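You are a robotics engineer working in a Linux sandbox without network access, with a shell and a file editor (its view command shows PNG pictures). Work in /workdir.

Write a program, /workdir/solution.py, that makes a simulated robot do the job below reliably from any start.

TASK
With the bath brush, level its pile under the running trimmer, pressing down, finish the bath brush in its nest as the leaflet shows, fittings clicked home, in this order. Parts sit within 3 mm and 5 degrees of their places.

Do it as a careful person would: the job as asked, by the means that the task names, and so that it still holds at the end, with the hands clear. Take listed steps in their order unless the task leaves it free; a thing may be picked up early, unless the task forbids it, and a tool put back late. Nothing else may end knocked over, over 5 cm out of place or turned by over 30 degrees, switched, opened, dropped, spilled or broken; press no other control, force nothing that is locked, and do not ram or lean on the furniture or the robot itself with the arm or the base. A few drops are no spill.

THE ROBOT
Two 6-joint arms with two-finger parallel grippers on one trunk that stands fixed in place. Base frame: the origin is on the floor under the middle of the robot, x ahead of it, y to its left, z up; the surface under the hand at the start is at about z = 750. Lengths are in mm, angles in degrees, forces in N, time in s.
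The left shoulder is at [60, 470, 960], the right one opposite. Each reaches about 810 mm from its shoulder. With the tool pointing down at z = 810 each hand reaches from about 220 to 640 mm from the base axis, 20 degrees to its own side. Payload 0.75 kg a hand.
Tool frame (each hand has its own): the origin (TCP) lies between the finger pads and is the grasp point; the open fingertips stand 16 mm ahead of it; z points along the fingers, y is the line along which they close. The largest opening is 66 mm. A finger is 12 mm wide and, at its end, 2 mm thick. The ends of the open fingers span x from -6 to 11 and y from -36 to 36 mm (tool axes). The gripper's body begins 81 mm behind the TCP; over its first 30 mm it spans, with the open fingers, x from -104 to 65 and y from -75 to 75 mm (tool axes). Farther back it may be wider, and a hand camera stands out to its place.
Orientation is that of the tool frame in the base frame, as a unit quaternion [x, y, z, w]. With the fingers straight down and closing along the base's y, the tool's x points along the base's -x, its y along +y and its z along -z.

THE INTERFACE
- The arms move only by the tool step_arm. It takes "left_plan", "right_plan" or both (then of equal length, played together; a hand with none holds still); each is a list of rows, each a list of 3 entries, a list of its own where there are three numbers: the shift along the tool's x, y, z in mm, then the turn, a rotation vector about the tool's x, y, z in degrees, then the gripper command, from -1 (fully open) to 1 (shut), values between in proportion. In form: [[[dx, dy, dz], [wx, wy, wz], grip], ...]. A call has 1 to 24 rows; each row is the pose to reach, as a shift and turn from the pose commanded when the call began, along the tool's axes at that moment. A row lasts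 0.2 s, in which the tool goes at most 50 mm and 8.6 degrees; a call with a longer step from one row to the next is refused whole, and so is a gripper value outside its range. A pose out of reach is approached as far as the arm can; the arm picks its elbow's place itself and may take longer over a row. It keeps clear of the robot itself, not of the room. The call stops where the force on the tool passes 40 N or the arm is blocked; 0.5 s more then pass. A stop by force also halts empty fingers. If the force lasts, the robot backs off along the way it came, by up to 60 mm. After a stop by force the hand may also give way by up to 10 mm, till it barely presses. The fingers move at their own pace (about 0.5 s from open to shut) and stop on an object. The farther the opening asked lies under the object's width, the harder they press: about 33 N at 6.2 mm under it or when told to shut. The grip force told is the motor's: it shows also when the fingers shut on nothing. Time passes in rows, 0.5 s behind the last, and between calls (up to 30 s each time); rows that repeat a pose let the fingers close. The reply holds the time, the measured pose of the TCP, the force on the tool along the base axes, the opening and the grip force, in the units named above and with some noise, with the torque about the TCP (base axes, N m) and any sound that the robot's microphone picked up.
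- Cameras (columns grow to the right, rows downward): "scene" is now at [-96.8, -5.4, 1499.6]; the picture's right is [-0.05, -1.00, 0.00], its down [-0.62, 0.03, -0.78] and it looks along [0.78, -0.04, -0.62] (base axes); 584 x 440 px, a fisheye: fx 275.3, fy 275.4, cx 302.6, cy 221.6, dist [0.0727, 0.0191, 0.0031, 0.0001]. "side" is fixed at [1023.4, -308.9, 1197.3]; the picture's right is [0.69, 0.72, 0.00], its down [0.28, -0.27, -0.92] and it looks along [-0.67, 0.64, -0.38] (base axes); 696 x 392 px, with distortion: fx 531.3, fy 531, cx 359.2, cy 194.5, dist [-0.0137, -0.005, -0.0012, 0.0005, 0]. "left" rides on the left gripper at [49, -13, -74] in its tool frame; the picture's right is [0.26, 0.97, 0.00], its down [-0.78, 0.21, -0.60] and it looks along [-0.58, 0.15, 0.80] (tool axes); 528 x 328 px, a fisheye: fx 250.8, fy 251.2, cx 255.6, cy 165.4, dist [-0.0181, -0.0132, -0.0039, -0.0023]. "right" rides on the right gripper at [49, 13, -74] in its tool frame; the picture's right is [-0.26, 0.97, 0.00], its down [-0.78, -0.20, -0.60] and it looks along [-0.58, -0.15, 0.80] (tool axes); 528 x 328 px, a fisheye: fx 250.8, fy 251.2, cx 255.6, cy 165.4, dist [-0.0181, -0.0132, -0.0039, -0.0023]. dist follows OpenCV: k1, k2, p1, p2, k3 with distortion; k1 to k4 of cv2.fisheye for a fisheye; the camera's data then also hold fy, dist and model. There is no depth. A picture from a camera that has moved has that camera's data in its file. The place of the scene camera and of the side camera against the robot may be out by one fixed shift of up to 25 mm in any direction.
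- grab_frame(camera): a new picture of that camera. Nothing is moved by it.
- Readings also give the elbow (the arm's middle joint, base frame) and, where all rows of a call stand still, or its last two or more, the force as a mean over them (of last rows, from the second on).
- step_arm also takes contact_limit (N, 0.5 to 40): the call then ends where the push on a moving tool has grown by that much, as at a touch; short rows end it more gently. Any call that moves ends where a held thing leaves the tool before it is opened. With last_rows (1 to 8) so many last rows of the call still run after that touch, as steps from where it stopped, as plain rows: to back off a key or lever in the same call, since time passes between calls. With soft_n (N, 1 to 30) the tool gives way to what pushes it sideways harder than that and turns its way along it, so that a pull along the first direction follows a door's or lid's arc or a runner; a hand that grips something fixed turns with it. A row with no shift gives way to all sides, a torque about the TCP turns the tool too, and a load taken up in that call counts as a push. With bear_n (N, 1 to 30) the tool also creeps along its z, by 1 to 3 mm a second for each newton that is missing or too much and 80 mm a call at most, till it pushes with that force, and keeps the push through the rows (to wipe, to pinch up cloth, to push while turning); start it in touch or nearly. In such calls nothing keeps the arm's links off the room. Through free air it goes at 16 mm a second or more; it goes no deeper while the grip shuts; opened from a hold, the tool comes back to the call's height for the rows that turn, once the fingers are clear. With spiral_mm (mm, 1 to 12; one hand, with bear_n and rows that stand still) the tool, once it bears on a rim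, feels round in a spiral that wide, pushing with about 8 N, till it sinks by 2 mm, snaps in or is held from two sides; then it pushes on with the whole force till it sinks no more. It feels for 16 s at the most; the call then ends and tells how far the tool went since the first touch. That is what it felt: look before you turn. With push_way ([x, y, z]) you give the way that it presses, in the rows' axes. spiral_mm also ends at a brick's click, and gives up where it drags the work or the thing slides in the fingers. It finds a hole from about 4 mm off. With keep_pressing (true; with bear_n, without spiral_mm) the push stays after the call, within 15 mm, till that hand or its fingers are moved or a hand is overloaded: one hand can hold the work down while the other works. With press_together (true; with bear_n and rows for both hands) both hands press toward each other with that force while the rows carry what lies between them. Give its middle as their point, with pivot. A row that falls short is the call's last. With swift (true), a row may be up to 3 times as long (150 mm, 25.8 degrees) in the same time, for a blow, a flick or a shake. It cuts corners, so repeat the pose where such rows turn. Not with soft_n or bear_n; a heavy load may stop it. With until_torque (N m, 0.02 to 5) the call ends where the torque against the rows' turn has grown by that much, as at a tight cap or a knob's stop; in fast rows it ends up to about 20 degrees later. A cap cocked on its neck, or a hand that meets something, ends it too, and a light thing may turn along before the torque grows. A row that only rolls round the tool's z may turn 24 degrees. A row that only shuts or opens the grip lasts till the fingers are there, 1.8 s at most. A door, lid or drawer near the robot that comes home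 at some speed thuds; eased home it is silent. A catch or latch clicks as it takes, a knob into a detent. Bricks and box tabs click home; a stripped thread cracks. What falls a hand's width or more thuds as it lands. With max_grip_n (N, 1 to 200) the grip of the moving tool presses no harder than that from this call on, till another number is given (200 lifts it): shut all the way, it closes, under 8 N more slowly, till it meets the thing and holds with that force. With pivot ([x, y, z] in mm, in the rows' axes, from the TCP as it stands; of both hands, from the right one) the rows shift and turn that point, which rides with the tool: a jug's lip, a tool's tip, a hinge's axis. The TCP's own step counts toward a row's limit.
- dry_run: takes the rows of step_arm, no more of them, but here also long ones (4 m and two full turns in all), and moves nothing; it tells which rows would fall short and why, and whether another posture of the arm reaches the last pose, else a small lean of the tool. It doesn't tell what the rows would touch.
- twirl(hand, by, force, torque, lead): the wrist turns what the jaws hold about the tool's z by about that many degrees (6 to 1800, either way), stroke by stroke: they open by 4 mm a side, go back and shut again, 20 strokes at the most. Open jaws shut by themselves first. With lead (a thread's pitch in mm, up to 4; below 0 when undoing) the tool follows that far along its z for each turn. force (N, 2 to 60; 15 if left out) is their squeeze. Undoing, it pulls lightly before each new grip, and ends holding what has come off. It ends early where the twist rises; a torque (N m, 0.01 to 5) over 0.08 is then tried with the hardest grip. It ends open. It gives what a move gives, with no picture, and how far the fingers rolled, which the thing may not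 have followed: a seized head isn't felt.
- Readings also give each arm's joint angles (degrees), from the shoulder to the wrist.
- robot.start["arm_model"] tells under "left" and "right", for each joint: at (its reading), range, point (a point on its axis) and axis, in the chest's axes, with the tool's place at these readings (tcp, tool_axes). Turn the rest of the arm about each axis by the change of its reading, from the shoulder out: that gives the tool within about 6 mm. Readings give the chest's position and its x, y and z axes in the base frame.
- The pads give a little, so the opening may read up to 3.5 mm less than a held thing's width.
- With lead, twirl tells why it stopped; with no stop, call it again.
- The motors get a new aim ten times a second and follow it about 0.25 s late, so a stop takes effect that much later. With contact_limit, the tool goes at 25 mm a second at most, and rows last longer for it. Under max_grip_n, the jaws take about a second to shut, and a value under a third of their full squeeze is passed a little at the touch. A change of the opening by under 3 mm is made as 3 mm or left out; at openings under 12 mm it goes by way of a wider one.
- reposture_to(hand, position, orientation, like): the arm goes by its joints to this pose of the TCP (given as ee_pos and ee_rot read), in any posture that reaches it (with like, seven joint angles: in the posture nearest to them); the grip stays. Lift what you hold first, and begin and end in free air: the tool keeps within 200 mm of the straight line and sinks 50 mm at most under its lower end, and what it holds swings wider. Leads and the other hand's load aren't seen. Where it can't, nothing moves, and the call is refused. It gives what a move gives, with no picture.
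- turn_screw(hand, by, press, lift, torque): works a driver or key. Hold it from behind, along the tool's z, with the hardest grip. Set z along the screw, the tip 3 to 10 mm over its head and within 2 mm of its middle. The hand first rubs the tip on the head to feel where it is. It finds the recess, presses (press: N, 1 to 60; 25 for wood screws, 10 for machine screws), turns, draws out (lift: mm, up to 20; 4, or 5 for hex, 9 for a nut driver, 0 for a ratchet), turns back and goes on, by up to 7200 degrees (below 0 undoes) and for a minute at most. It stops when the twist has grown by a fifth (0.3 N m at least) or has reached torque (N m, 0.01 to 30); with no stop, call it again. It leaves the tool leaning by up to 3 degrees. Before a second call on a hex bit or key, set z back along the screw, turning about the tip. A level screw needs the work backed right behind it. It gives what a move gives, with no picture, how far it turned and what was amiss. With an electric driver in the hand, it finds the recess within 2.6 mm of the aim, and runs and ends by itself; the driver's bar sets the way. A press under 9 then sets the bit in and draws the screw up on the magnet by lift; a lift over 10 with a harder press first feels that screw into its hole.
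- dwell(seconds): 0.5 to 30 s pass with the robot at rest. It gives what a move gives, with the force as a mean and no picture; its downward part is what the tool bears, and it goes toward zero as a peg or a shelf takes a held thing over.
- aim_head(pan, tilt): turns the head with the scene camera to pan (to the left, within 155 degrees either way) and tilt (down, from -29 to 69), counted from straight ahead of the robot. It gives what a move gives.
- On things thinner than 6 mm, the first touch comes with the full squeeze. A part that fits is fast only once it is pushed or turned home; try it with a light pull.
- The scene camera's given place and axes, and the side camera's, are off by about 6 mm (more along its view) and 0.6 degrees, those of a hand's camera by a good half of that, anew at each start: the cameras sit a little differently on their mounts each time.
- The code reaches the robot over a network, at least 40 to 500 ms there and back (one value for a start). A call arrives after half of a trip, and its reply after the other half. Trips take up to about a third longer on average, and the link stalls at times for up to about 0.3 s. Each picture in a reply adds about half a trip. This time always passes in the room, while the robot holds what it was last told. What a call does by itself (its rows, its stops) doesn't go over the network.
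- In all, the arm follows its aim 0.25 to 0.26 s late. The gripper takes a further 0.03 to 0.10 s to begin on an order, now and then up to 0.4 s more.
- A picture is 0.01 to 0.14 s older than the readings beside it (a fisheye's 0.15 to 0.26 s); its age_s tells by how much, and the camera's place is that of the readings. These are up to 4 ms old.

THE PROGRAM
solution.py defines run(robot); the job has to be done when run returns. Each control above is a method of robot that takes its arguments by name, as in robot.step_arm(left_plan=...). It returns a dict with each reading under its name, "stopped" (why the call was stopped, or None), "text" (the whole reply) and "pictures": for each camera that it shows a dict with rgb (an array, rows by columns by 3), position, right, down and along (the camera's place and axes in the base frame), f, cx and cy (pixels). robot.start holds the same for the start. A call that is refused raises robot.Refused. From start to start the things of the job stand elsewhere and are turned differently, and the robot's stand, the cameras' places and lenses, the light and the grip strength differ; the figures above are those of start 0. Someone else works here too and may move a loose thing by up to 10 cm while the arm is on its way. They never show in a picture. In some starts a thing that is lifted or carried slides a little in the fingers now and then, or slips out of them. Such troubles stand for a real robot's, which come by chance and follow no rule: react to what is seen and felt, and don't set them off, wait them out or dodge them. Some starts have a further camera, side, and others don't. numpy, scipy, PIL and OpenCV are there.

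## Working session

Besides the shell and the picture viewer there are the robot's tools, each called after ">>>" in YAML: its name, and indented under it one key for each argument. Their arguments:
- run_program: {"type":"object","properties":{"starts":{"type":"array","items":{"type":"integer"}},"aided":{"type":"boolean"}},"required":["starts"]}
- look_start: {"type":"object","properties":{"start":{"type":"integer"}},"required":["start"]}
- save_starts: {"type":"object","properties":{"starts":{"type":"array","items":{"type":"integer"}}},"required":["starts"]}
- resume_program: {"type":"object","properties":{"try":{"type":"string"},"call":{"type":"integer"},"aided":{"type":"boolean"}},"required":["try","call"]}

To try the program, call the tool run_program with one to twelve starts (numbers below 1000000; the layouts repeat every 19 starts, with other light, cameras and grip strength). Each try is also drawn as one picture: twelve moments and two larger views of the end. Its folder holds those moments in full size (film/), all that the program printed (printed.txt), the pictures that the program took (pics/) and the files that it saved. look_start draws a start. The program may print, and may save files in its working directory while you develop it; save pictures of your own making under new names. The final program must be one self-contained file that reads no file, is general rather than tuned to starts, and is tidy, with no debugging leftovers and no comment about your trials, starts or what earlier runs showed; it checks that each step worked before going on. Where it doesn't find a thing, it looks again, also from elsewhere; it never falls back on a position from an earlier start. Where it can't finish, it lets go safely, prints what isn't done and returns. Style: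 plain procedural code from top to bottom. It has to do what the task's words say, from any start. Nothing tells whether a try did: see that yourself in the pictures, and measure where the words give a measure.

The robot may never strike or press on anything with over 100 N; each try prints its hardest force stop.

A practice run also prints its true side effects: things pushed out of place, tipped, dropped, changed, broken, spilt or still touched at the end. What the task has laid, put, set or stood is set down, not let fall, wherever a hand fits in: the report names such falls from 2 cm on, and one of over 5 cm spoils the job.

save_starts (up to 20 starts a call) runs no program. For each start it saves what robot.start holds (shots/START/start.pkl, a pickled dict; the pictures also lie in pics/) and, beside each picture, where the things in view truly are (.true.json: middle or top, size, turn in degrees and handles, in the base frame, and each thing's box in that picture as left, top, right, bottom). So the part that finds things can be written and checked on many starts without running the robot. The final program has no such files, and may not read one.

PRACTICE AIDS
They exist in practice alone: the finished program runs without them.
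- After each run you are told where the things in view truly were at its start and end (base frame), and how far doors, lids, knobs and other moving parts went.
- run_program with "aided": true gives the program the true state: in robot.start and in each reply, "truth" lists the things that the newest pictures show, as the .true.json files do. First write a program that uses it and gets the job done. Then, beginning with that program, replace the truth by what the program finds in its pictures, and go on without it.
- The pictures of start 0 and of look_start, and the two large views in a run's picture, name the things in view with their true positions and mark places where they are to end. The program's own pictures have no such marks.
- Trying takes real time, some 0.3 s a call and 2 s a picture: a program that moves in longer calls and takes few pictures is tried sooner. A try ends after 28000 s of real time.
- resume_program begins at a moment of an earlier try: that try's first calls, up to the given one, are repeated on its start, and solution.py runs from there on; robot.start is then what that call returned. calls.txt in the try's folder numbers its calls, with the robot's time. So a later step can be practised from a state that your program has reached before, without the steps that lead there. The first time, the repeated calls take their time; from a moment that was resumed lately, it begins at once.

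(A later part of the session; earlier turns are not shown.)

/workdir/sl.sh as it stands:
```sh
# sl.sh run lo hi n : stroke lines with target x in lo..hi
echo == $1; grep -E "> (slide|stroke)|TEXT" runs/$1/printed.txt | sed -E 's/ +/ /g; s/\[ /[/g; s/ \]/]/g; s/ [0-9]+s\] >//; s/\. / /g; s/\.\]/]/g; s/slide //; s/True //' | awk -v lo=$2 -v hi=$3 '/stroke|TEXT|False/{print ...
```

```bash
cd /workdir && for s in 234 236 237 9; do echo; echo $s; grep -E "GO |STALL|TEXT" runs/044_start$s/printed.txt | sed -E 's/ +/ /g; s/\[ /[/g; s/ \]/]/g; s/\. / /g; s/\.0 / /g; s/\.\]/]/g; s/^\[[0-9]+ [0-9]+s\] //; s/GO //; s/head //; s/yaw [0-9]+ //; s/miss \[[^]]*\] //; s/ z / z/; s/ t / t/; s/len /L/; s/TEXT.*/STOP/' | awk '{printf "%s; ",$0}' | cut -c1-2300; done
```

```text
234

236

237
-60 0.5 0 0 [-64 -22] z0 t0 L175 [-8 3 0] 33.6; -60 10 0 0 [-64 -21] z0 t0 L175 [4 -1 11] 33.6; -45 10 0 0 [-52 -27] z0 t0 L175 [-7 2 12] 33.6; -32 10 0 0 [-41 -28] z0 t0 L174 [-6 1 12] 33.6; -28 10 0 0 [-37 -28] z0 t0 L174 [-6 0 10] 33.6; -24 10 0 0 [-33 -28] z0 t0 L175 [-7 0 12] 33.6; -20 10 0 0 [-28 -27] z0 t0 L175 [-6 1 10] 33.6; -16 10 0 0 [-26 -27] z0 t0 L175 [-6 0 12] 33.6; -12 10 0 0 [-24 -26] z0 t0 L174 [-7 0 12] 33.6; -8 10 0 0 [-19 -22] z0 t0 L175 [-3 0 10] 33.6; -4 10 0 0 [-20 -26] z0 t0 L173 [-10 1 11] 33.6; 0 10 0 0 [-18 -23] z0 t0 L173 [-18 5 14] 33.6; STALL; -40 8 0 0 [-47 -17] z0 t0 L174 [8 -2 4] 33.6; -40 10 0 0 [-47 -17] z0 t0 L174 [-1 2 14] 33.6; -16 10 0 0 [-24 -21] z0 t0 L173 [-6 2 12] 33.6; -12 10 0 0 [-22 -21] z0 t0 L173 [-5 0 12] 33.6; -8 10 0 0 [-18 -19] z0 t0 L173 [-6 1 12] 33.6; -4 10 0 0 [-22 -19] z0 t0 L169 [-11 3 13] 33.6; STALL; -44 8 0 0 [-54 -14] z0 t0 L169 [7 -3 4] 33.6; -44 16 0 0 [-55 -14] z0 t0 L169 [0 1 21] 33.6; -20 16 0 0 [-33 -20] z0 t0 L170 [-10 2 17] 33.6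; -16 16 0 0 [-30 -19] z0 t0 L169 [-9 3 18] 33.6; -12 16 0 0 [-27 -20] z0 t0 L170 [-9 2 18] 33.6; -8 16 0 0 [-24 -16] z0 t0 L169 [-8 2 18] 33.6; -4 16 0 0 [-22 -16] z0 t0 L169 [-12 2 20] 33.6; 0 16 0 0 [-21 -15] z0 t1 L168 [-20 5 21] 33.6; 4 16 0 0 [-20 -15] z0 t0 L169 [-30 11 23] 33.6; STALL; -36 8 0 0 [-46 -10] z0 t0 L170 [9 -3 3] 33.6; -36 8 5 0 [-45 -11] z2 t2 L169 [-1 3 12] 33.6; -12 8 5 0 [-26 -15] z2 t1 L169 [-16 5 12] 33.6; -8 8 5 0 [-26 -16] z3 t1 L169 [-26 9 14] 33.6; STOP; -4 8 5 0 [-25 -16] z3 t1 L169 [-7 5 3] 33.6; STALL; -44 8 0 0 [-53 -9] z0 t0 L169 [7 -2 3] 33.6; -44 8 -5 0 [-54 -9] z0 t0 L169 [0 0 0] 33.6; -20 8 -5 0 [-31 -15] z0 t0 L170 [-6 1 9] 33.6; -16 8 -5 0 [-28 -13] z0 t0 L169 [-7 2 7] 33.6; -12 8 -5 0 [-25 -13] z0 t0 L169 [-8 2 6] 33.6; -8 8 -5 0 [-21 -12] z0 t0 L169 [-7 1 7] 33.6; -4 8 -5 0 [-18 -10] z0 t0 L169 [-3 0 7] 33.6; 0 8 -5 0 [-15 -9] z0 t0 L169 [-8 0 7] 33.6; 4 8 -5 0 [-10 -8] z0 t0 L170 [-8 0 7] 33.6; 8 8 -5 0 [-7 -3] z0 t0 L169 [-8 2 8] 33.6; 12 8 -5 0 [-6 -3] z0 t0 L169 [-15 4 7] 33.6; 16 8 -5 0 [-4 -2] z0 t1 L169 [-19 6 11] 33.6; 20 8 -5 0 [0 -1] z1 t1 L169 [-13 2 11] 33.6; 24 8 -5 0 [3 -1] z1 t1 L169 [-14 1 10] 33.6; 28 8 -5 0 [10 3] z1 t1 L170 [-11 1 11] 33.6; 32 8 -5 0 [12 3] z1 t1 L169 [-12 -1 10] 33.6; 36 8 -5 0 [15 4] z1 

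9
-60 0.5 0 0 [-60 -18] z1 t0 L175 [-8 4 0] 33.8; -60 0.5 0 0 [-61 -19] z1 t0 L175 [9 -3 -4] 33.8; -45 0.5 0 0 [-48 -20] z1 t0 L175 [-9 3 0] 33.8; -32 0.5 0 0 [-36 -22] z1 t0 L175 [-8 4 0] 33.8; -28 0.5 0 0 [-30 -16] z1 t1 L175 [-7 2 0] 33.8; -24 0.5 0 0 [-27 -16] z0 t0 L174 [-8 3 0] 33.8; -20 0.5 0 0 [-22 -17] z1 t0 L175 [-7 2 0] 33.8; -16 0.5 0 0 [-22 -18] z1 t0 L173 [-8 3 1] 33.8; -12 0.5 0 0 [-21 -16] z1 t1 L171 [-8 3 1] 33.8; STALL; -52 0.5 0 0 [-58 -17] z2 t1 L171 [9 -4 -4] 33.8; -52 0.5 0 0 [-60 -18] z1 t1 L170 [1 -1 -2] 33.8; -28 0.5 0 0 [-36 -19] z1 t1 L171 [-8 2 0] 33.8; -24 0.5 0 0 [-33 -19] z1 t1 L170 [-9 2 1] 33.8; -20 0.5 0 0 [-29 -19] z1 t1 L170 [-8 2 2] 33.8; -16 0.5 0 0 [-24 -16] z1 t1 L170 [-8 2 1] 33.8; -12 0.5 0 0 [-20 -14] z1 t1 L171 [-9 2 0] 33.8; -8 0.5 0 0 [-19 -14] z1 t1 L170 [-9 2 0] 33.8; -4 0.5 0 0 [-18 -2] z1 t1 L164 [-8 2 0] 33.4; STALL; -44 0.5 0 0 [-57 -14] z1 t1 L164 [8 -3 -5] 33.4; -44 16 0 0 [-59 -14] z0 t0 L163 [-2 1 20] 33.4; -20 16 0 0 [-36 -18] z0 t0 L163 [-11 2 18] 33.4; -16 16 0 0 [-34 -18] z0 t0 L163 [-10 2 20] 33.4; -12 16 0 0 [-30 -16] z0 t0 L164 [-8 1 21] 33.4; -8 16 0 0 [-27 -14] z0 t0 L163 [-7 1 20] 33.4; -4 16 0 0 [-24 -14] z0 t0 L164 [-8 1 20] 33.4; 0 16 0 0 [-23 -13] z0 t0 L163 [-17 3 22] 33.4; 4 16 0 0 [-23 -13] z0 t0 L162 [-26 8 24] 33.4; STALL; -36 8 0 0 [-47 -6] z0 t0 L164 [8 -1 4] 33.4; -36 8 5 0 [-47 -10] z0 t0 L163 [3 0 12] 33.4; -12 8 5 0 [-30 -11] z1 t1 L163 [-17 6 12] 33.4; -8 8 5 0 [-30 -12] z1 t1 L163 [-34 13 16] 33.4; STOP; -4 8 5 0 [-29 -11] z2 t1 L163 [-8 4 2] 33.3; STALL; -44 8 0 0 [-56 -5] z0 t0 L163 [8 -2 3] 33.4; -44 8 -5 0 [-56 -6] z0 t0 L163 [-2 0 1] 33.4; -20 8 -5 0 [-32 -10] z0 t0 L163 [-8 3 8] 33.4; -16 8 -5 0 [-30 -10] z0 t0 L163 [-9 1 8] 33.4; -12 8 -5 0 [-27 -11] z0 t0 L163 [-4 -2 10] 33.4; -8 8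 -5 0 [-23 -9] z0 t0 L164 [-6 1 7] 33.4; -4 8 -5 0 [-19 -6] z0 t0 L163 [-6 1 9] 33.4; 0 8 -5 0 [-16 -4] z0 t0 L163 [-3 0 9] 33.4; 4 8 -5 0 [-13 -2] z0 t0 L163 [-8 0 9] 33.4; 8 8 -5 0 [-10 -1] z0 t0 L163 [-6 -1 9] 33.4; 12 8 -5 0 [-7 0] z0 t0 L163 [-4 -1 9] 33.4; 16 8 -5 0 [-3 2] z0 t0 L163 [-8 0 7] 33.4; 20 8 -5 0 [2 4] z0 t0 L163 [-7 1 8] 33.4; 24 8 -5 0 [7 9] z0 t0 L164 [-6 0 8] 33.4; 28 8 -5 0 [10 10] z0 t0 L163 [-5 -2 10] 33.4; 32 8 -5 0 [14 14] z0 t0 L163 [-7 0 9] 33.4; 36 8 -5 0 [18 16] z0 
```

```bash
cd /workdir && ls && wc src/*.py && cat src/p1*.py
```

```text
b1.py
b2.py
b3.py
b4.py
build.py
bundle.py
crop.py
e1.py
ed.py
ends.sh
fake.py
fakeall.sh
fk.sh
fr.py
fr2.py
fr3.py
fr4.py
geo.py
grid.py
hd.py
keep
kin.py
lab.py
last.sh
lib0.py
lib1.py
mk6.py
mont.py
off1.py
off2.py
off3.py
off4.py
off5.py
pics
pile.py
plt.py
pr.sh
rp.py
runs
setup_lay.py
sg.py
shots
side.py
sl.sh
solution.py
src
src_old
src_v1
src_v2
start0
t1.py
t2.py
t3.py
tb.py
tb2.py
trk.py
v
vis.py
w2.py
w3.py
w4.py
wad.py
wad2.py
wad3.py
x1.py
x10.py
x11.py
x12.py
x13.py
x2.py
x3.py
x4.py
x5.py
x6.py
x7.py
x8.py
x9.py
xa.py
xf.py
xt.py
zoom.py
  102   849  6782 src/dev.py
  211  1330  9337 src/p1_shapes.py
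  310  1914 13433 src/p2_see.py
  311  2082 13828 src/p3_move.py
   80   537  3914 src/p4_start.py
  494  2922 20341 src/p5_job.py
 1508  9634 67635 total
"""Level the pile of a bath brush under the trimmer, then finish the brush in its nest.

Wire models of the things are fitted to the edges in the pictures. One Kalman filter holds
their poses together with the errors of the arms and cameras. The arms are moved by their
joints, with sag, friction and the wanted push added to each command.
Lengths are in mm, angles in degrees and forces in N; a pose is a 4 x 4 matrix.
"""
import cv2
import numpy as np
from numpy.linalg import inv, norm
from scipy.spatial import ConvexHull
from scipy.spatial.transform import Rotation as Rot

RAD = np.pi / 180
HANDS = ('left', 'right')
SIDE = {'left': -1.0, 'right': 1.0}
BENCH_Z, BOARD_Z, TRIMMER_Z = 750.0, 766.0, 990.0
S = {}  # all that is known during a run


class Trouble(Exception):
    """A step cannot be done."""


class Lost(Trouble):
    """A part is not where it should be."""


# ---------------------------------------------------------------- poses

def frame(p=(0, 0, 0), R=np.eye(3)):
    p = np.asarray(p, float)
    T = np.zeros(np.broadcast_shapes(p.shape[:-1], R.shape[:-2]) + (4, 4))
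    T[..., :3, :3], T[..., :3, 3], T[..., 3, 3] = R, p, 1
    return T


def turn(axes, *angles):
    angles = np.stack(np.broadcast_arrays(*angles), -1).astype(float)
    R = Rot.from_euler(axes, angles.reshape(-1, len(axes)), degrees=True).as_matrix()
    return frame(R=R.reshape(angles.shape[:-1] + (3, 3)))


def flat(x=0.0, y=0.0, z=0.0, yaw=0.0):
    return frame(np.stack(np.broadcast_arrays(x, y, z), -1)) @ turn('Z', yaw)


def up(dz):
    return flat(z=dz)


def nudge(d):
    return frame(d[:3], Rot.from_rotvec(d[3:] * RAD).as_matrix())


def gap(T):
    return np.r_[T[:3, 3], Rot.from_matrix(T[:3, :3]).as_rotvec() / RAD]


def put(T, P):
    return np.asarray(P, float) @ T[:3, :3].T + T[:3, 3]


def heading(v):
    return np.arctan2(v[1], v[0]) / RAD


def lean(T):
    return np.arccos(np.clip(T[..., 2, 2], -1, 1)) / RAD


def grid(*values):
    return [a.ravel() for a in np.meshgrid(*values)]


def lacking(*amounts):
    return (np.maximum(amounts, 0) ** 2).sum(0)


def adjoint(T):
    """Takes a small motion in the axes of T to the axes that T is given in."""
    A = np.zeros((6, 6))
    A[:3, :3] = A[3:, 3:] = T[:3, :3]
    A[:3, 3:] = np.cross(T[:3, 3], T[:3, :3].T).T * RAD
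    return A


# ---------------------------------------------------------------- shapes

def ring(r, z, x=0.0, y=0.0, n=32):
    a = np.arange(n) * 2 * np.pi / n
    return np.c_[x + r * np.cos(a), y + r * np.sin(a), np.full(n, float(z))]


def rect(x0, x1, y0, y1, z):
    return np.array([[x0, y0, z], [x1, y0, z], [x1, y1, z], [x0, y1, z]], float)


def solid(tone, *points):
    """A convex body. Its outline is sought in that tone; with no tone it only hides others."""
    v = np.vstack(points).astype(float)
    hull = ConvexHull(v)
    edges, faces = [], []
    for f, (corners, neighbours) in enumerate(zip(hull.simplices, hull.neighbors)):
        for k, g in enumerate(neighbours):
            if g > f and hull.equations[f, :3] @ hull.equations[g, :3] < 0.99999:
                edges.append(np.delete(corners, k))
                faces.append(hull.equations[[f, g]])
    planes = np.unique(hull.equations.round(4), axis=0)
    return dict(tone=tone, v=v, e=np.array(edges), faces=np.array(faces), planes=planes)


def box(tone, x0, x1, y0, y1, z0, z1):
    return solid(tone, rect(x0, x1, y0, y1, z0), rect(x0, x1, y0, y1, z1))


def post(tone, r, z0, z1, x=0.0, y=0.0, n=32):
    return solid(tone, ring(r, z0, x, y, n), ring(r, z1, x, y, n))


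def mark(tone, v, closed=True):
    """A line or the rim of a hole on a face."""
    i = np.arange(len(v) if closed else len(v) - 1)
    return dict(tone=tone, v=v, e=np.c_[i, (i + 1) % len(v)])


def finger(side):
    """A finger, from the middle of its tip's inner edge."""
    tip = [[5.05, 0, 0], [-5.05, 0, 0], [5.05, 1, 0], [-5.05, 1, 0],
           [8.12, 1.62, -15], [8.12, 7.32, -15], [-10.27, 1.39, -15], [-10.27, 5.2, -15]]
    blade = [[8.5, 1.2, -14.6], [8.5, 7.7, -14.6], [-10.7, 1, -14.6], [-10.7, 5.6, -14.6],
             [15.5, 5.5, -50.8], [15.5, 22.4, -50.8], [-28.7, 6.3, -67.8], [-28.7, 20, -67.8]]
    knuckle = [ring(8.6, y, 14.7, -66.8, 12)[:, [0, 2, 1]] for y in (5, 26)]
    knuckle.append([[13.7, 4, -47], [13.7, 20, -47], [-10, 4, -52], [-30.4, 5, -66], [-30.4, 26, -66]])
    mirror = np.array([1, side, 1])
    return [solid('dark', mirror * tip), solid(None, mirror * blade), solid(None, mirror * np.vstack(knuckle)),
            box(None, -21, 17, 5 * side, 26 * side, -97, -67)]


NEST = flat(-165.1, -54.8)
PINS = put(NEST, [(x, side * y, 0) for x, y in ((-33.8, 33.7), (33.8, 33.7), (165.6, 22.6)) for side in (-1, 1)])
HANDLE_END, HANDLE_TOP = 195.5, 18.0
PAD_X, GRIP_X, RIVET_PITCH, EYELET_X = 64.0, 124.3, 27.5, 181.6
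TABLE = np.array([[-231.8, -107, 0], [-245.8, 35.5, 0], [-135.6, 132.2, 0], [146, 133.7, 0], [143, -83, 0]])
TOMMY_BAR = np.array([[-169, 127, 57], [-180, 192, 57], [-131, 192, 57], [-131, 127, 57]])
CARD = np.array([[0, -208, 4], [0, 208, 4], [151, 208, 264], [151, -208, 264]])

# What the things look like. The origin of a loose part is the middle of its foot (the brush:
# of its head), that of the board lies in its top, that of the trimmer on its table under the drum.
LOOKS = {
    'finger -': finger(-1),
    'finger +': finger(1),
    'board': [box('wood', -229, 229, -109, 109, -16, 0), box('dark', 74.7, 214.5, -4.8, 89.9, 0, 8),
              mark('line', put(NEST, ring(41.7, 0.4, n=64))),
              mark('line', put(NEST, rect(38, 194.6, -16.7, 16.7, 0.4)), closed=False)]
             + [post('grey', 3.6, 0, 7, x, y) for x, y, _ in PINS],
    'brush': [box('blue', 38, 195.1, -16.7, 16.7, 0, HANDLE_TOP), post('blue', 41.6, 0, 18),
              solid(None, ring(38, 16), ring(47, 46)),
              mark('dark', ring(3.8, HANDLE_TOP, PAD_X)), mark('dark', ring(5.45, HANDLE_TOP, EYELET_X))]
             + [mark('dark', ring(3.0, HANDLE_TOP, GRIP_X + k * RIVET_PITCH)) for k in (-1, 0, 1)],
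    'grip': [box('brown', -41.6, 41.6, -12, 12, 0, 11)]
            + [mark('dark', ring(3.25, 11, k * RIVET_PITCH)) for k in (-1, 0, 1)],
    'rivet': [post('brass', 5.7, 22.8, 27.6), post('brass', 2.75, 0, 22.8), mark('brass', ring(5.7, 27.6))],
    'pad': [post('red', 9.7, 11.7, 19.5), post('red', 3.5, 0, 11.7)],
    'eyelet': [post('any', 9, 17.3, 22.4), post('steel', 5.3, 0, 17.3),
               mark('dark', ring(3.1, 22.4)), mark('grey', ring(9.05, 22.4))],
    'loop': [solid('light', *[ring(8.8 + 2.2 * np.cos(a), 2.2 * np.sin(a), 0, 24.5)[:, [0, 2, 1]]
                              for a in np.linspace(-np.pi / 2, np.pi / 2, 7)]),
             post('light', 5.85, 14, 16), post('light', 3, 0, 14)],
    'trimmer': [solid('any', TABLE, TABLE - (0, 0, 5)),
                solid('dark', *[ring(20, y, 0, 54)[:, [0, 2, 1]] for y in (-66, 66)]),
                box('dark', -34, 25, -84, 84, 76, 104.5), box('light', -65.8, 23, -105, 88, 104.5, 111.7),
                box('any', -131.7, 130, 126.2, 203, 27.8, 85), post('red', 10.6, -185, 146.5, -109.5, 177.3),
                box('green', -128.8, 130, 145.5, 212.5, 146.5, 167.7), post('green', 36, -186, -6, -28.7, 4),
                post('green', 90, 20.7, 153, -12.4, 318.3), post('dark', 84.6, -120, 20.7, -12.4, 318.3),
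                solid('green', *[ring(r, z, 9.3, 177.8) for r, z in ((62, 237), (66, 243), (62, 249))]),
                solid('dark', *[ring(15.3, x, 13.6, 218)[:, [2, 0, 1]] for x in (159, 167)]),
                post(None, 44, -240, -56, -285, 132.5)],
    'leaflet': [solid('light', CARD, CARD + (2, 0, -1))],
}

# What the arms have to keep clear of. The stacks of brushes stand at the trimmer's foot.
BULK = {
    'room': [box(None, -900, 2000, -2000, 2000, 0, BENCH_Z), box(None, -400, 175, -700, 700, 0, 836),
             box(None, -200, -20, -90, 90, 0, 1600)]
            + [post(None, 85, 0, 1000, 60, y, 8) for y in (-470, 470)],
    'board': [box(None, -230, 230, -110, 110, -40, 0), box(None, 75, 215, -5, 90, -20, 8)]
             + [post(None, 4, -20, 7, x, y, 8) for x, y, _ in PINS],
    'leaflet': [solid(None, CARD, CARD * (1.15, 1, 0))],
    'trimmer': [solid(None, TABLE, TABLE - (0, 0, 12)), box(None, -66, 30, -110, 130, 80, 115),
                box(None, -131, 130, 126, 205, 28, 250), solid(None, TOMMY_BAR, TOMMY_BAR + (0, 0, 10)),
                post(None, 13, -240, 28, -105, 176, 8), post(None, 98, -240, 160, -12, 318, 8),
                post(None, 48, -240, -56, -285, 132.5, 8), post(None, 48, -240, -104, -289, 318, 8),
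                post(None, 48, -240, -194, -335, 8, 8), box(None, -235, 200, -420, 420, -240, -150)],
    'brush': [post(None, 48, 0, 46, n=8), box(None, 0, 196, -17, 17, 0, HANDLE_TOP)],
    'grip': [box(None, -42, 42, -12, 12, 0, 11)],
    'rivet': [post(None, 6, 0, 28, n=8)],
    'pad': [post(None, 10, 0, 20, n=8)],
    'eyelet': [post(None, 9, 0, 23, n=8)],
    'loop': [box(None, -11, 11, -5, 5, 0, 36)],
}

# Where the parts are first looked for, in the axes of the board.
LAID_OUT = {'brush': (-164.5, 52.4), 'grip': (144.8, -54.8), 'rivet 1': (95, 15), 'rivet 2': (145, 15),
            'rivet 3': (195, 15), 'pad': (95, 70), 'eyelet': (145, 70), 'loop': (195, 70)}


def kind(name):
    return name[-8:] if 'finger' in name else name.split()[0]
```

```bash
cd /workdir && cat src/p5*.py
```

```text
# ---------------------------------------------------------------- taking and setting down

# Where a part is held, how far up the fingers, how wide it is there, by which step the hand
# may be turned round it, and by which turn it looks the same again.
GRASP = {'brush': ((78, 0, 10), 5, 34, 180, 360), 'grip': ((0, 0, 8), 3.5, 24, 180, 180),
         'rivet': ((0, 0, 25.3), 3, 11.5, 15, 15), 'pad': ((0, 0, 15.7), 3, 19.5, 15, 15),
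         'eyelet': ((0, 0, 19.9), 3, 18, 15, 15), 'loop': ((0, 0, 24.5), 6, 4.5, 180, 180)}


def across(name):
    return GRASP[kind(name)][2]


def grasp_pose(point, bite, yaw, tilt):
    return flat(*point, yaw) @ turn('Y', 180 - tilt) @ up(bite)


def hindrance(h, T, opening, faces):
    """How far each of many poses is out of reach or cramped, and its joint angles."""
    q, balls = joints_for(h, T), hand_balls(h, opening)
    balls[:, 3] += np.clip(-0.15 * balls[:, 2] - 2, -2, 12)
    return 10 * shortfall(h, q, T) + 10 * np.maximum(-clearance(h, q, balls, faces), 0), q


def awkwardness(h, T, opening, faces):
    """How badly each of many poses suits fine work, and its joint angles."""
    cost, q = hindrance(h, T, opening, faces)
    straight = np.maximum(60 - q[:, 2], 0) ** 2 + np.maximum(35 - q[:, 4], 0) ** 2
    return cost + 180 - lean(T) + straight / 15 + abs(q[:, 3]) / 3 + abs(q[:, 5]) / 30, q


def choose(name, goal):
    """The hand and the grasp that suit both taking and putting, and that grasp as seen from the goal."""
    point, bite, _, step, alike = GRASP[kind(name)]
    yaw, tilt = grid(range(0, 360, step), range(-40, 41, 8))
    G, faces, options = grasp_pose(point, bite, yaw, tilt), obstacles(name), []
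    for h in HANDS:
        (a, qa), (b, qb) = (awkwardness(h, T @ G, across(name) + 16, faces) for T in (world(name), goal))
        cost = 0.6 * a[:, None] + b + 0.08 * abs(qa[:, None] - qb).max(2) + 0.04 * abs(qa - S['q'][h]).max(1)[:, None]
        cost += 2.2 * np.maximum(8 - tilt, 0) * (name not in PART_BALLS)
        cost[(tilt[:, None] != tilt) | ((yaw[:, None] - yaw) % alike != 0)] = np.inf
        i, j = np.unravel_index(cost.argmin(), cost.shape)
        options.append((cost[i, j], h, G[i], G[j]))
    return min(options, key=lambda option: option[0])[1:]


def viewpoint(h, target, headings, slopes, distances):
    """The easiest pose from which a hand's camera looks past its fingers at a point, and its cost."""
    way, slope, distance, roll = grid(headings, slopes, distances, range(0, 360, 15))
    T = frame(target) @ turn('ZYZ', way, 90 + slope, roll) @ up(-distance) @ turn('X', -15) @ inv(local(h + ' camera'))
    q, balls = joints_for(h, T), hand_balls(h, 66)
    cost = 10 * shortfall(h, q, T) + lacking(35 - clearance(h, q, balls, obstacles()), (50 - q[:, 2]) / 3)
    cost += abs(q[:, 3]) / 5 + abs(q[:, 5]) / 20 + distance / 5
    return cost.min(), T[cost.argmin()]


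def look(h, *rough):
    return fit(picture(h), rough=rough)


def spot(h, name, *rough):
    """Make sure that a part is where it is believed to be."""
    if look(h, *rough)[name] < 0.2:
        raise Lost(f'the {name} is not where it was')


def watch(h, *rough, shaken=1.0):
    """Make sure that the hand still holds its part, and see how it lies in the fingers."""
    name = held(h)
    if not -3.8 < width(h) - across(name) < 2:
        raise Lost(f'the {name} is not in the fingers')
    swing = 5 if GRASP[kind(name)][3] < 180 else 1.5
    doubt(name, shaken * np.array([0.7, 0.15, 0.5, swing / 2, swing, 0.5]), axes=inv(local(name)) @ up(-3))
    before = belief()
    if look(h, *rough, *[name] * (shaken >= 1))[name] < 0.3 and shaken < 5:
        restore(before)
        watch(h, *rough, shaken=5)


def take(h, name, G, as_held=None, above=45):
    """Grasp a part at G. One that looks the same when turned counts as grasped at as_held."""
    S['grip'][h] = 1 - (across(name) + 22) / 33
    travel(h, up(above) @ world(name) @ G)
    spot(h, name, holder(name))
    drive(h, line(h, up(4) @ world(name) @ G), 0.5, learn=0.15)
    spot(h, name)
    settle(h, world(name) @ G, 2 if name == 'brush' else 1.3)
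    T = between(h, name) @ G
    jaws(h, 0)
    place(name, h, flat(y=-T[1, 3]) @ T @ inv(G if as_held is None else as_held), (0.3, 0.3, 0.3, 0.5, 0.5, 1))
    watch(h)


def fetch(name, goal):
    """Take a part so that it can be put at a goal. Tells which hand has it."""
    if holder(name) not in HANDS:
        h, G, as_held = choose(name, goal)
        rest(HANDS[h == 'left'])
        take(h, name, G, as_held)
    return holder(name)


def over(h, parent, seat, by):
    """The pose of the hand that brings its part so far over a seat."""
    return up(by) @ world(parent) @ seat @ inv(local(held(h)))


def offset(name, parent, seat):
    return gap(inv(seat) @ between(parent, name))


def carry(h, parent, seat, by):
    lift(h, 22)
    watch(h)
    travel(h, over(h, parent, seat, by), 0.6)
    watch(h, 'trimmer' if parent == 'trimmer' else 'board')


def aim(h, parent, seat, by, within):
    """Bring the held part by eye to that height over its seat."""
    for _ in range(2):
        drive(h, line(h, over(h, parent, seat, by)), 0.3, learn=0.15)
        watch(h, shaken=0.5)
        if norm(offset(held(h), parent, up(by) @ seat) * (1, 1, 0.4, 0.2, 0.2, 0.3)) < within:
            break


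def let_go(h, parent, level=None):
    """Open the fingers and lift them off. A part on a level face lies flat on it."""
    name = held(h)
    T = between(parent, name)
    if level is None:
        place(name, parent, T, (1, 1, 1, 1.5, 1.5, 1.5))
    else:
        place(name, parent, flat(*T[:2, 3], level, heading(T[:, 0])), (1.5, 1.5, 0.2, 0.2, 0.2, 1))
    jaws(h, across(name) + 16)
    lift(h, 25)
    spot(h, name, name)


def set_down(h, parent, seat, force):
    """Lay the brush down with the hand tilted as when it took it, even where it has drooped in the fingers."""
    G = frame(between('brush', h)[:3, 3], inv(S['nodes']['brush']['T'])[:3, :3])
    drive(h, line(h, world(parent) @ seat @ G), 0.1, (0, 0, -force))
    watch(h, shaken=3)


# ---------------------------------------------------------------- levelling the pile

# Tracks of the brush's head on the trimmer's table, where the drum lies along x = 0: from the edge
# up to the drum, and from there through under it. They sweep the offcuts aside and pass the guide
# post behind the drum. The later ones ask less reach of the arm.
FROM_RIGHT = [(-159, -37), (-96, -36), (-76, -23)]
FROM_LEFT = [(-113, 50), (-107, 40), (-108, -2), (-76, -9)]
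TRACKS = [(FROM_RIGHT, [(-64, -16), (-25, -13), (5, -13), (38, -19)]),
          (FROM_LEFT, [(-60, -12), (-25, -12), (5, -4), (22, 12), (38, 30)]),
          (FROM_LEFT, [(-60, -12), (-25, -10), (5, 2), (22, 20), (36, 42)])]
THROUGH = 29  # from this x on, all the pile has been under the drum
TABLE_SIDES = solid(None, TABLE + (0, 0, 500), TABLE - (0, 0, 500))['planes']


def outward(parent, x, y, skew=0):
    """Poses of the brush on the board or the trimmer's table, with its handle to the left shoulder."""
    back = between(parent, 'left shoulder')[:, 3]
    return flat(x, y, 0, heading((back[0] - x, back[1] - y)) + skew)


def stations(points, step):
    """Poses of the brush about a step apart along a track."""
    done = np.r_[0, np.cumsum(norm(np.diff(points, axis=0), axis=1))]
    at = np.linspace(0, done[-1], int(done[-1] / step) + 2)
    return outward('trimmer', *(np.interp(at, done, values) for values in np.transpose(points)))


def backing(T):
    """How far a pose (trimmer's axes) lies inside the edge of its table."""
    return -(TABLE_SIDES @ T[:, 3]).max()


def turning_place(G):
    """The cost of the best place on the board for the left hand to hold the brush at G, and that place."""
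    x, y, skew = grid(np.arange(-180, 181, 10.0), np.arange(-72, 73, 9.0), range(-30, 31, 10))
    seats = outward('board', x, y, skew)
    body = np.array([[0, 0, 4, 42]] + [[along, 0, 4, 18] for along in range(50, 190, 15)])
    room = room_round(world('board') @ seats, body, obstacles('brush', BOARD_Z + 4))
    overhang = (abs(seats @ (90, 0, 0, 1))[:, :2] - (229, 109)).max(1)
    cost = lacking(22 - room, overhang + 10) + abs(y) / 20
    for above in (0, 45):
        cramped, q = hindrance('left', up(above) @ world('board') @ seats @ G, 56, obstacles('brush'))
        cost += cramped + lacking(q[:, 2] - 135, 70 - q[:, 2], 3 * (abs(q[:, 3]) - 62)) / 20 + abs(q[:, 3]) / 10
    return cost.min(), seats[cost.argmin()]


def carrying_grasp(seat):
    """A grasp from behind that is within reach at a seat on the trimmer's table, and its turning place."""
    options = []
    for tilt in (30, 38, 46, 53, 60):
        grasps = grasp_pose((np.arange(112, 141, 2), 0, 6.5), 0, 180, tilt)
        elbow = joints_for('left', up(20) @ world('trimmer') @ seat @ grasps)[:, 2]
        effort = 2 * grasps[:, 0, 3] + 2 * lacking(46 - elbow) + tilt / 2
        cost, turned = turning_place(grasps[effort.argmin()])
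        options.append((cost + effort.min(), grasps[effort.argmin()], turned))
    return min(options, key=lambda option: option[0])[1:]


def sliding_grasp(points, dip):
    """The best grasp for a track along which the hand tips forward by dip.

    The hand has to pass the trimmer's column, and its camera, which hangs low, the table.
    """
    track, balls, options = world('trimmer') @ stations(points, 16), hand_balls('left', across('brush')), []
    low, tall = obstacles('brush', TRIMMER_Z - 80), obstacles('brush', TRIMMER_Z + 12)
    for along, tilt in zip(*grid(range(159, 190, 6), range(44, 91, 2))):
        G = grasp_pose((along, 0, 11), 0, 180, tilt)
        T = track @ G @ turn('Y', dip * np.linspace(0, 1, len(track)) ** 0.5)
        q = joints_for('left', T)
        hand = hand_at('left', q)
        cost = 20 * shortfall('left', q, T) + lacking(
            (12 - room_round(hand, balls, tall)) / 2, (10 - clearance('left', q, balls[:1], tall)) / 2,
            (14 - room_round(hand, balls[-1:], low)) / 1.5, 4 - room_round(hand, balls, low), (55 - q[:, 2]) / 3)
        options.append((cost.sum() + (along - 159) ** 2 / 25 + tilt / 2, G))
    return min(options, key=lambda option: option[0])[1]


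def tracks():
    """The track up to the drum and the one under it: the first pair that the arm can follow to its end."""
    shoulder = between('trimmer', 'left shoulder')[:2, 3]
    entry, under = next((pair for pair in TRACKS if norm(pair[1][-1] - shoulder) < 992), TRACKS[-1])
    return S.setdefault('tracks', (entry, entry[-1:] + under))


def slide(a, b, G, force):
    """Slide the brush from a to b, bearing down as hard as will not tip it over the edge. False if it sticks."""
    down = min(force, 70 / max(5 - min(backing(a @ G), backing(b @ G)), 1))
    way, before = (world('trimmer') @ (b - a) @ G)[:2, 3], width('left')
    # The push bends the hand up, which would lift the brush's head.
    q = joints_for('left', world('trimmer') @ b @ G @ turn('Y', 0.25 * down))
    if not drive('left', q, 0.15, np.r_[0.18 * (down + 1.5) * way / (norm(way) + 1), -down], learn=0.3 * np.eye(6)[0]):
        raise Trouble('the brush is held up on the trimmer')
    # The brush stays flat and pivots in the fingers.
    node = S['nodes']['brush']
    node['T'] = turn('Y', -world('brush')[2, 0] / RAD) @ node['T']
    behind = (world('left') - hand_at('left', q))[:3, 3] @ world('brush')[:3, 0]
    return behind < 3 and width('left') < before + 0.8


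def shove(points):
    """Move the brush along a track on the trimmer's table."""
    G, track = sliding_grasp(points, 0), stations(points, 20)
    take('left', 'brush', G, above=25)
    for a, b in zip(track, track[1:]):
        slide(a, b, G, 0.5)
    watch('left')
    let_go('left', 'trimmer', 0)


def stroke(points):
    """Pass the head under the drum and back, pressing down. Tells whether the pile is level."""
    G, track = sliding_grasp(points, 6), stations(points, 7)
    take('left', 'brush', G, above=25)
    look('right', 'left')
    k, dip = 0, 1.5
    while k < len(track) - 1 and dip < 12:
        k, dip = k + 1, dip + 0.2
        if not slide(track[k - 1], track[k], G @ turn('Y', dip), 8):
            k, dip = max(k - 3, 0), dip + 2
    look('right', 'left')
    deepest = between('trimmer', 'left')
    back = track[[*range(k, 0, -4), 0]]
    for a, b in zip(back, back[1:]):
        slide(a, b, G @ turn('Y', dip), 8)
    watch('left', shaken=3)
    reached = (deepest @ local('brush'))[0, 3]
    look('right', 'left')
    let_go('left', 'trimmer', 0)
    S['reached'] = reached
    return reached > THROUGH


def to_trimmer(seat):
    """Turn the brush on the board, take it from behind and lay it on the trimmer's table."""
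    G, turned = carrying_grasp(seat)
    h = fetch('brush', world('board') @ turned)
    carry(h, 'board', turned, 14)
    set_down(h, 'board', turned, 2)
    let_go(h, 'board', 0)
    rest('right')
    take('left', 'brush', G)
    carry('left', 'trimmer', seat @ flat(165), 20)
    for back, by in ((100, 8), (55, 3), (0, 2)):
        aim('left', 'trimmer', seat @ flat(back), by, 3)
    set_down('left', 'trimmer', seat, 0.5)
    let_go('left', 'trimmer', 0)


def level_pile():
    entry, under = tracks()
    if holder('brush') != 'trimmer':
        to_trimmer(outward('trimmer', *entry[0]))
    S['grip']['right'] = -1.0
    pile = put(world('trimmer'), (*under[0], 40))
    for slope in (14, 1):
        travel('right', viewpoint('right', pile, range(50, 91, 10), [slope], range(220, 461, 30))[1])
        look('right', 'trimmer', 'left')
    if local('brush')[0, 3] < -95:
        shove(entry)
    if not any(stroke(under) for _ in range(3)):
        raise Trouble('the pile is not level')


def from_trimmer():
    rest('right')
    if local('brush')[0, 3] > -95:
        shove(tracks()[0][::-1])
    G, turned = carrying_grasp(local('brush'))
    take('left', 'brush', G, above=25)
    carry('left', 'board', turned, 25)
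    aim('left', 'board', turned, 14, 4)
    set_down('left', 'board', turned, 2)
    let_go('left', 'board', 0)


# ---------------------------------------------------------------- finishing the brush

# For each part: what takes it, where its foot is when it is home, and how deep that is.
SEATS = {'brush': ('board', NEST, 7), 'grip': ('brush', flat(GRIP_X, 0, HANDLE_TOP), 2.5),
         **{f'rivet {k + 2}': ('grip', flat(k * RIVET_PITCH, 0, -11.8), 22.8) for k in (-1, 0, 1)},
         'pad': ('brush', flat(PAD_X, 0, 6.3), 11.7), 'eyelet': ('brush', flat(EYELET_X, 0, 0.7), 17.3),
         'loop': ('brush', flat(EYELET_X, 0, 9.1), 14)}

# Rocking a fitting in: how far its foot is set back and above the hole, its cant, the push aside and down.
ROCKING = np.vstack([np.linspace((1.2, 5, 20, 0, 0), (1.2, 0.3, 20, 0, 0), 4),
                     np.linspace((1.2, 0, 20, 0, 1), (0, 0, 20, 1.5, 2), 3), [(0, 0, 20, 1.5, 2)] * 2,
                     np.linspace((0, 0, 18, 1.5, 2.5), (0, -1.5, 0, 1.5, 2.5), 10),
                     np.linspace((0, -2, 0, 0.8, 3), (0, -3, 0, 0, 3), 3)])


def unseated(name):
    """How a part is shifted and turned from its seat."""
    return offset(name, *SEATS[name][:2])


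def in_nest(within):
    middle = put(inv(NEST) @ between('board', 'brush'), (77, 0, 0)) - (77, 0, 0)
    return holder('brush') == 'board' and norm(middle) < within and abs(unseated('brush')[5]) < 3


def lay_in_nest():
    if holder('brush') == 'trimmer':
        from_trimmer()
    for within in (2, 2, 2.5):
        if in_nest(within):
            return
        near = in_nest(3.5)
        h = fetch('brush', world('board') @ NEST)
        if not near:
            carry(h, 'board', NEST, 18)
            aim(h, 'board', NEST, 10, 1.5)
        set_down(h, 'board', NEST, 1)
        let_go(h, 'board', 0)
    if not in_nest(3):
        raise Trouble('the brush does not lie in its nest')


def lay_grip():
    parent, seat, depth = SEATS['grip']
    h = fetch('grip', world(parent) @ seat)
    carry(h, parent, seat, 16)
    for attempt in range(5):
        aim(h, parent, seat, depth + 4, 1.3)
        drive(h, line(h, over(h, parent, seat, depth + 1.5), over(h, parent, seat, -1)), 0.06)
        watch(h, shaken=0.5)
        if unseated('grip')[2] < 1.1 + 0.2 * attempt:
            return let_go(h, parent)
        lift(h, 6)
    raise Trouble('the grip does not sink into its bed')


def drop_in(h):
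    """Bring the foot of the held fitting straight into its hole."""
    parent, seat, depth = SEATS[held(h)]
    aim(h, parent, seat, depth + 5, 1.5)
    drive(h, line(h, over(h, parent, seat, depth + 2), over(h, parent, seat, depth - 4)), 0.07)


def rock_in(h):
    """Catch the hole with the lower edge of the canted fitting's foot, and rock it upright."""
    parent, seat, depth = SEATS[held(h)]

    def canted(way, back, z, cant):
        mouth = flat(*put(world(parent) @ seat, (0, 0, depth)), way)
        return mouth @ flat(-back, 0, z) @ turn('Y', cant) @ inv(mouth) @ over(h, parent, seat, depth)

    ways = heading(over(h, parent, seat, 0)[:, 0]) + np.array([90, -90, 0, 180])
    cost = awkwardness(h, canted(ways, 0, 3, 20), width(h), obstacles())[0] + (0, 0, 25, 25)
    way = ways[cost.argmin()]
    drive(h, line(h, canted(way, 1.2, 7, 20)), 0.3, learn=0.15)
    watch(h, shaken=0.5)
    back, z, cant, aside, down = ROCKING.T
    follow(h, joints_for(h, canted(way, back, z, cant)), put(turn('Z', way), np.c_[aside, 0 * aside, -down]))


def sink(h):
    """Lower the held fitting in its hole as far as it goes easily, twisting it where it sticks."""
    name, stuck = held(h), 0
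    parent, seat, _ = SEATS[name]
    while unseated(name)[2] > 4 and stuck < 3:
        high = unseated(name)[2]
        low, twist = max(high - 7, 2), (10, 0, -10, 0) * 2 if stuck else (0, 0, 0)
        poses = over(h, parent, seat @ turn('Z', twist), np.linspace(high, low, len(twist) + 1)[1:])
        follow(h, joints_for(h, poses), np.zeros((len(twist), 3)))
        if unseated(name)[2] > (high + low) / 2:
            stuck += 1
            watch(h)


def stand_in(h):
    """Stand the held fitting in its hole."""
    name = held(h)
    parent, seat, depth = SEATS[name]
    carry(h, parent, seat, depth + 14)
    for attempt in range(8):
        (rock_in if name == 'eyelet' or (attempt + S.get('variant', 0)) % 2 else drop_in)(h)
        jostled()
        watch(h)
        if unseated(name)[2] < depth - 2:
            sink(h)
        if unseated(name)[2] < 8:
            return
        lift(h, depth + 7 - unseated(name)[2])
        watch(h)
    raise Trouble(f'the {name} does not go into its hole')


def jostled():
    doubt('brush', (0.7, 0.7, 0.05, 0.05, 0.05, 0.4))
    doubt('grip', (0.4, 0.4, 0.3, 0.5, 0.2, 0.4))


def click_home(h):
    """Press harder and harder till the click is heard."""
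    q = S['q'][h]
    for forces in ((4, 8, 12), (16, 20), (24, 27), (30, 33)):
        if S['clicked'] or not press(h, q, *forces):
            break


def push_home(h, name):
    """Press on a fitting that stands in its hole, with the lower corner of the shut fingers."""
    parent, seat, _ = SEATS[name]
    tilt = np.arange(-40, 41, 4)
    top = max(unseated(name)[2] - 2, 1) + BULK[kind(name)][0]['v'][:, 2].max()
    poses = (seat @ grasp_pose((0, 0, top), 0, heading(-between(parent, h)[:, 0]), tilt)
             @ flat(-np.clip(tilt / 3, -4, 4)))
    T = poses[awkwardness(h, world(parent) @ poses, 0, obstacles(name))[0].argmin()]
    S['grip'][h] = 1.0
    drive(h, line(h, up(18) @ world(parent) @ T, up(7) @ world(parent) @ T), 0.2, learn=0.15)
    look(h)
    drive(h, line(h, up(3) @ world(parent) @ T, up(-1) @ world(parent) @ T), 0.07)
    click_home(h)
    lift(h, 25)
    jaws(h, 40)
    jostled()
    doubt(name, (0.5, 0.5, 2, 1, 1, 0))
    spot(h, name)


def fit_part(name):
    parent, seat, _ = SEATS[name]
    h = fetch(name, world(parent) @ seat)
    S['clicked'] = False
    stand_in(h)
    if name == 'loop':
        click_home(h)
    watch(h)
    let_go(h, parent)
    for _ in range(4):
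        if not S['clicked']:
            push_home(h, name)
    if not S['clicked']:
        raise Trouble(f'the {name} has not clicked home')


def run(robot):
    wake(robot)
    survey()
    level_pile()
    lay_in_nest()
    lay_grip()
    for name in list(LAID_OUT)[2:]:
        fit_part(name)
    lay_in_nest()
    for h in HANDS:
        rest(h)
```

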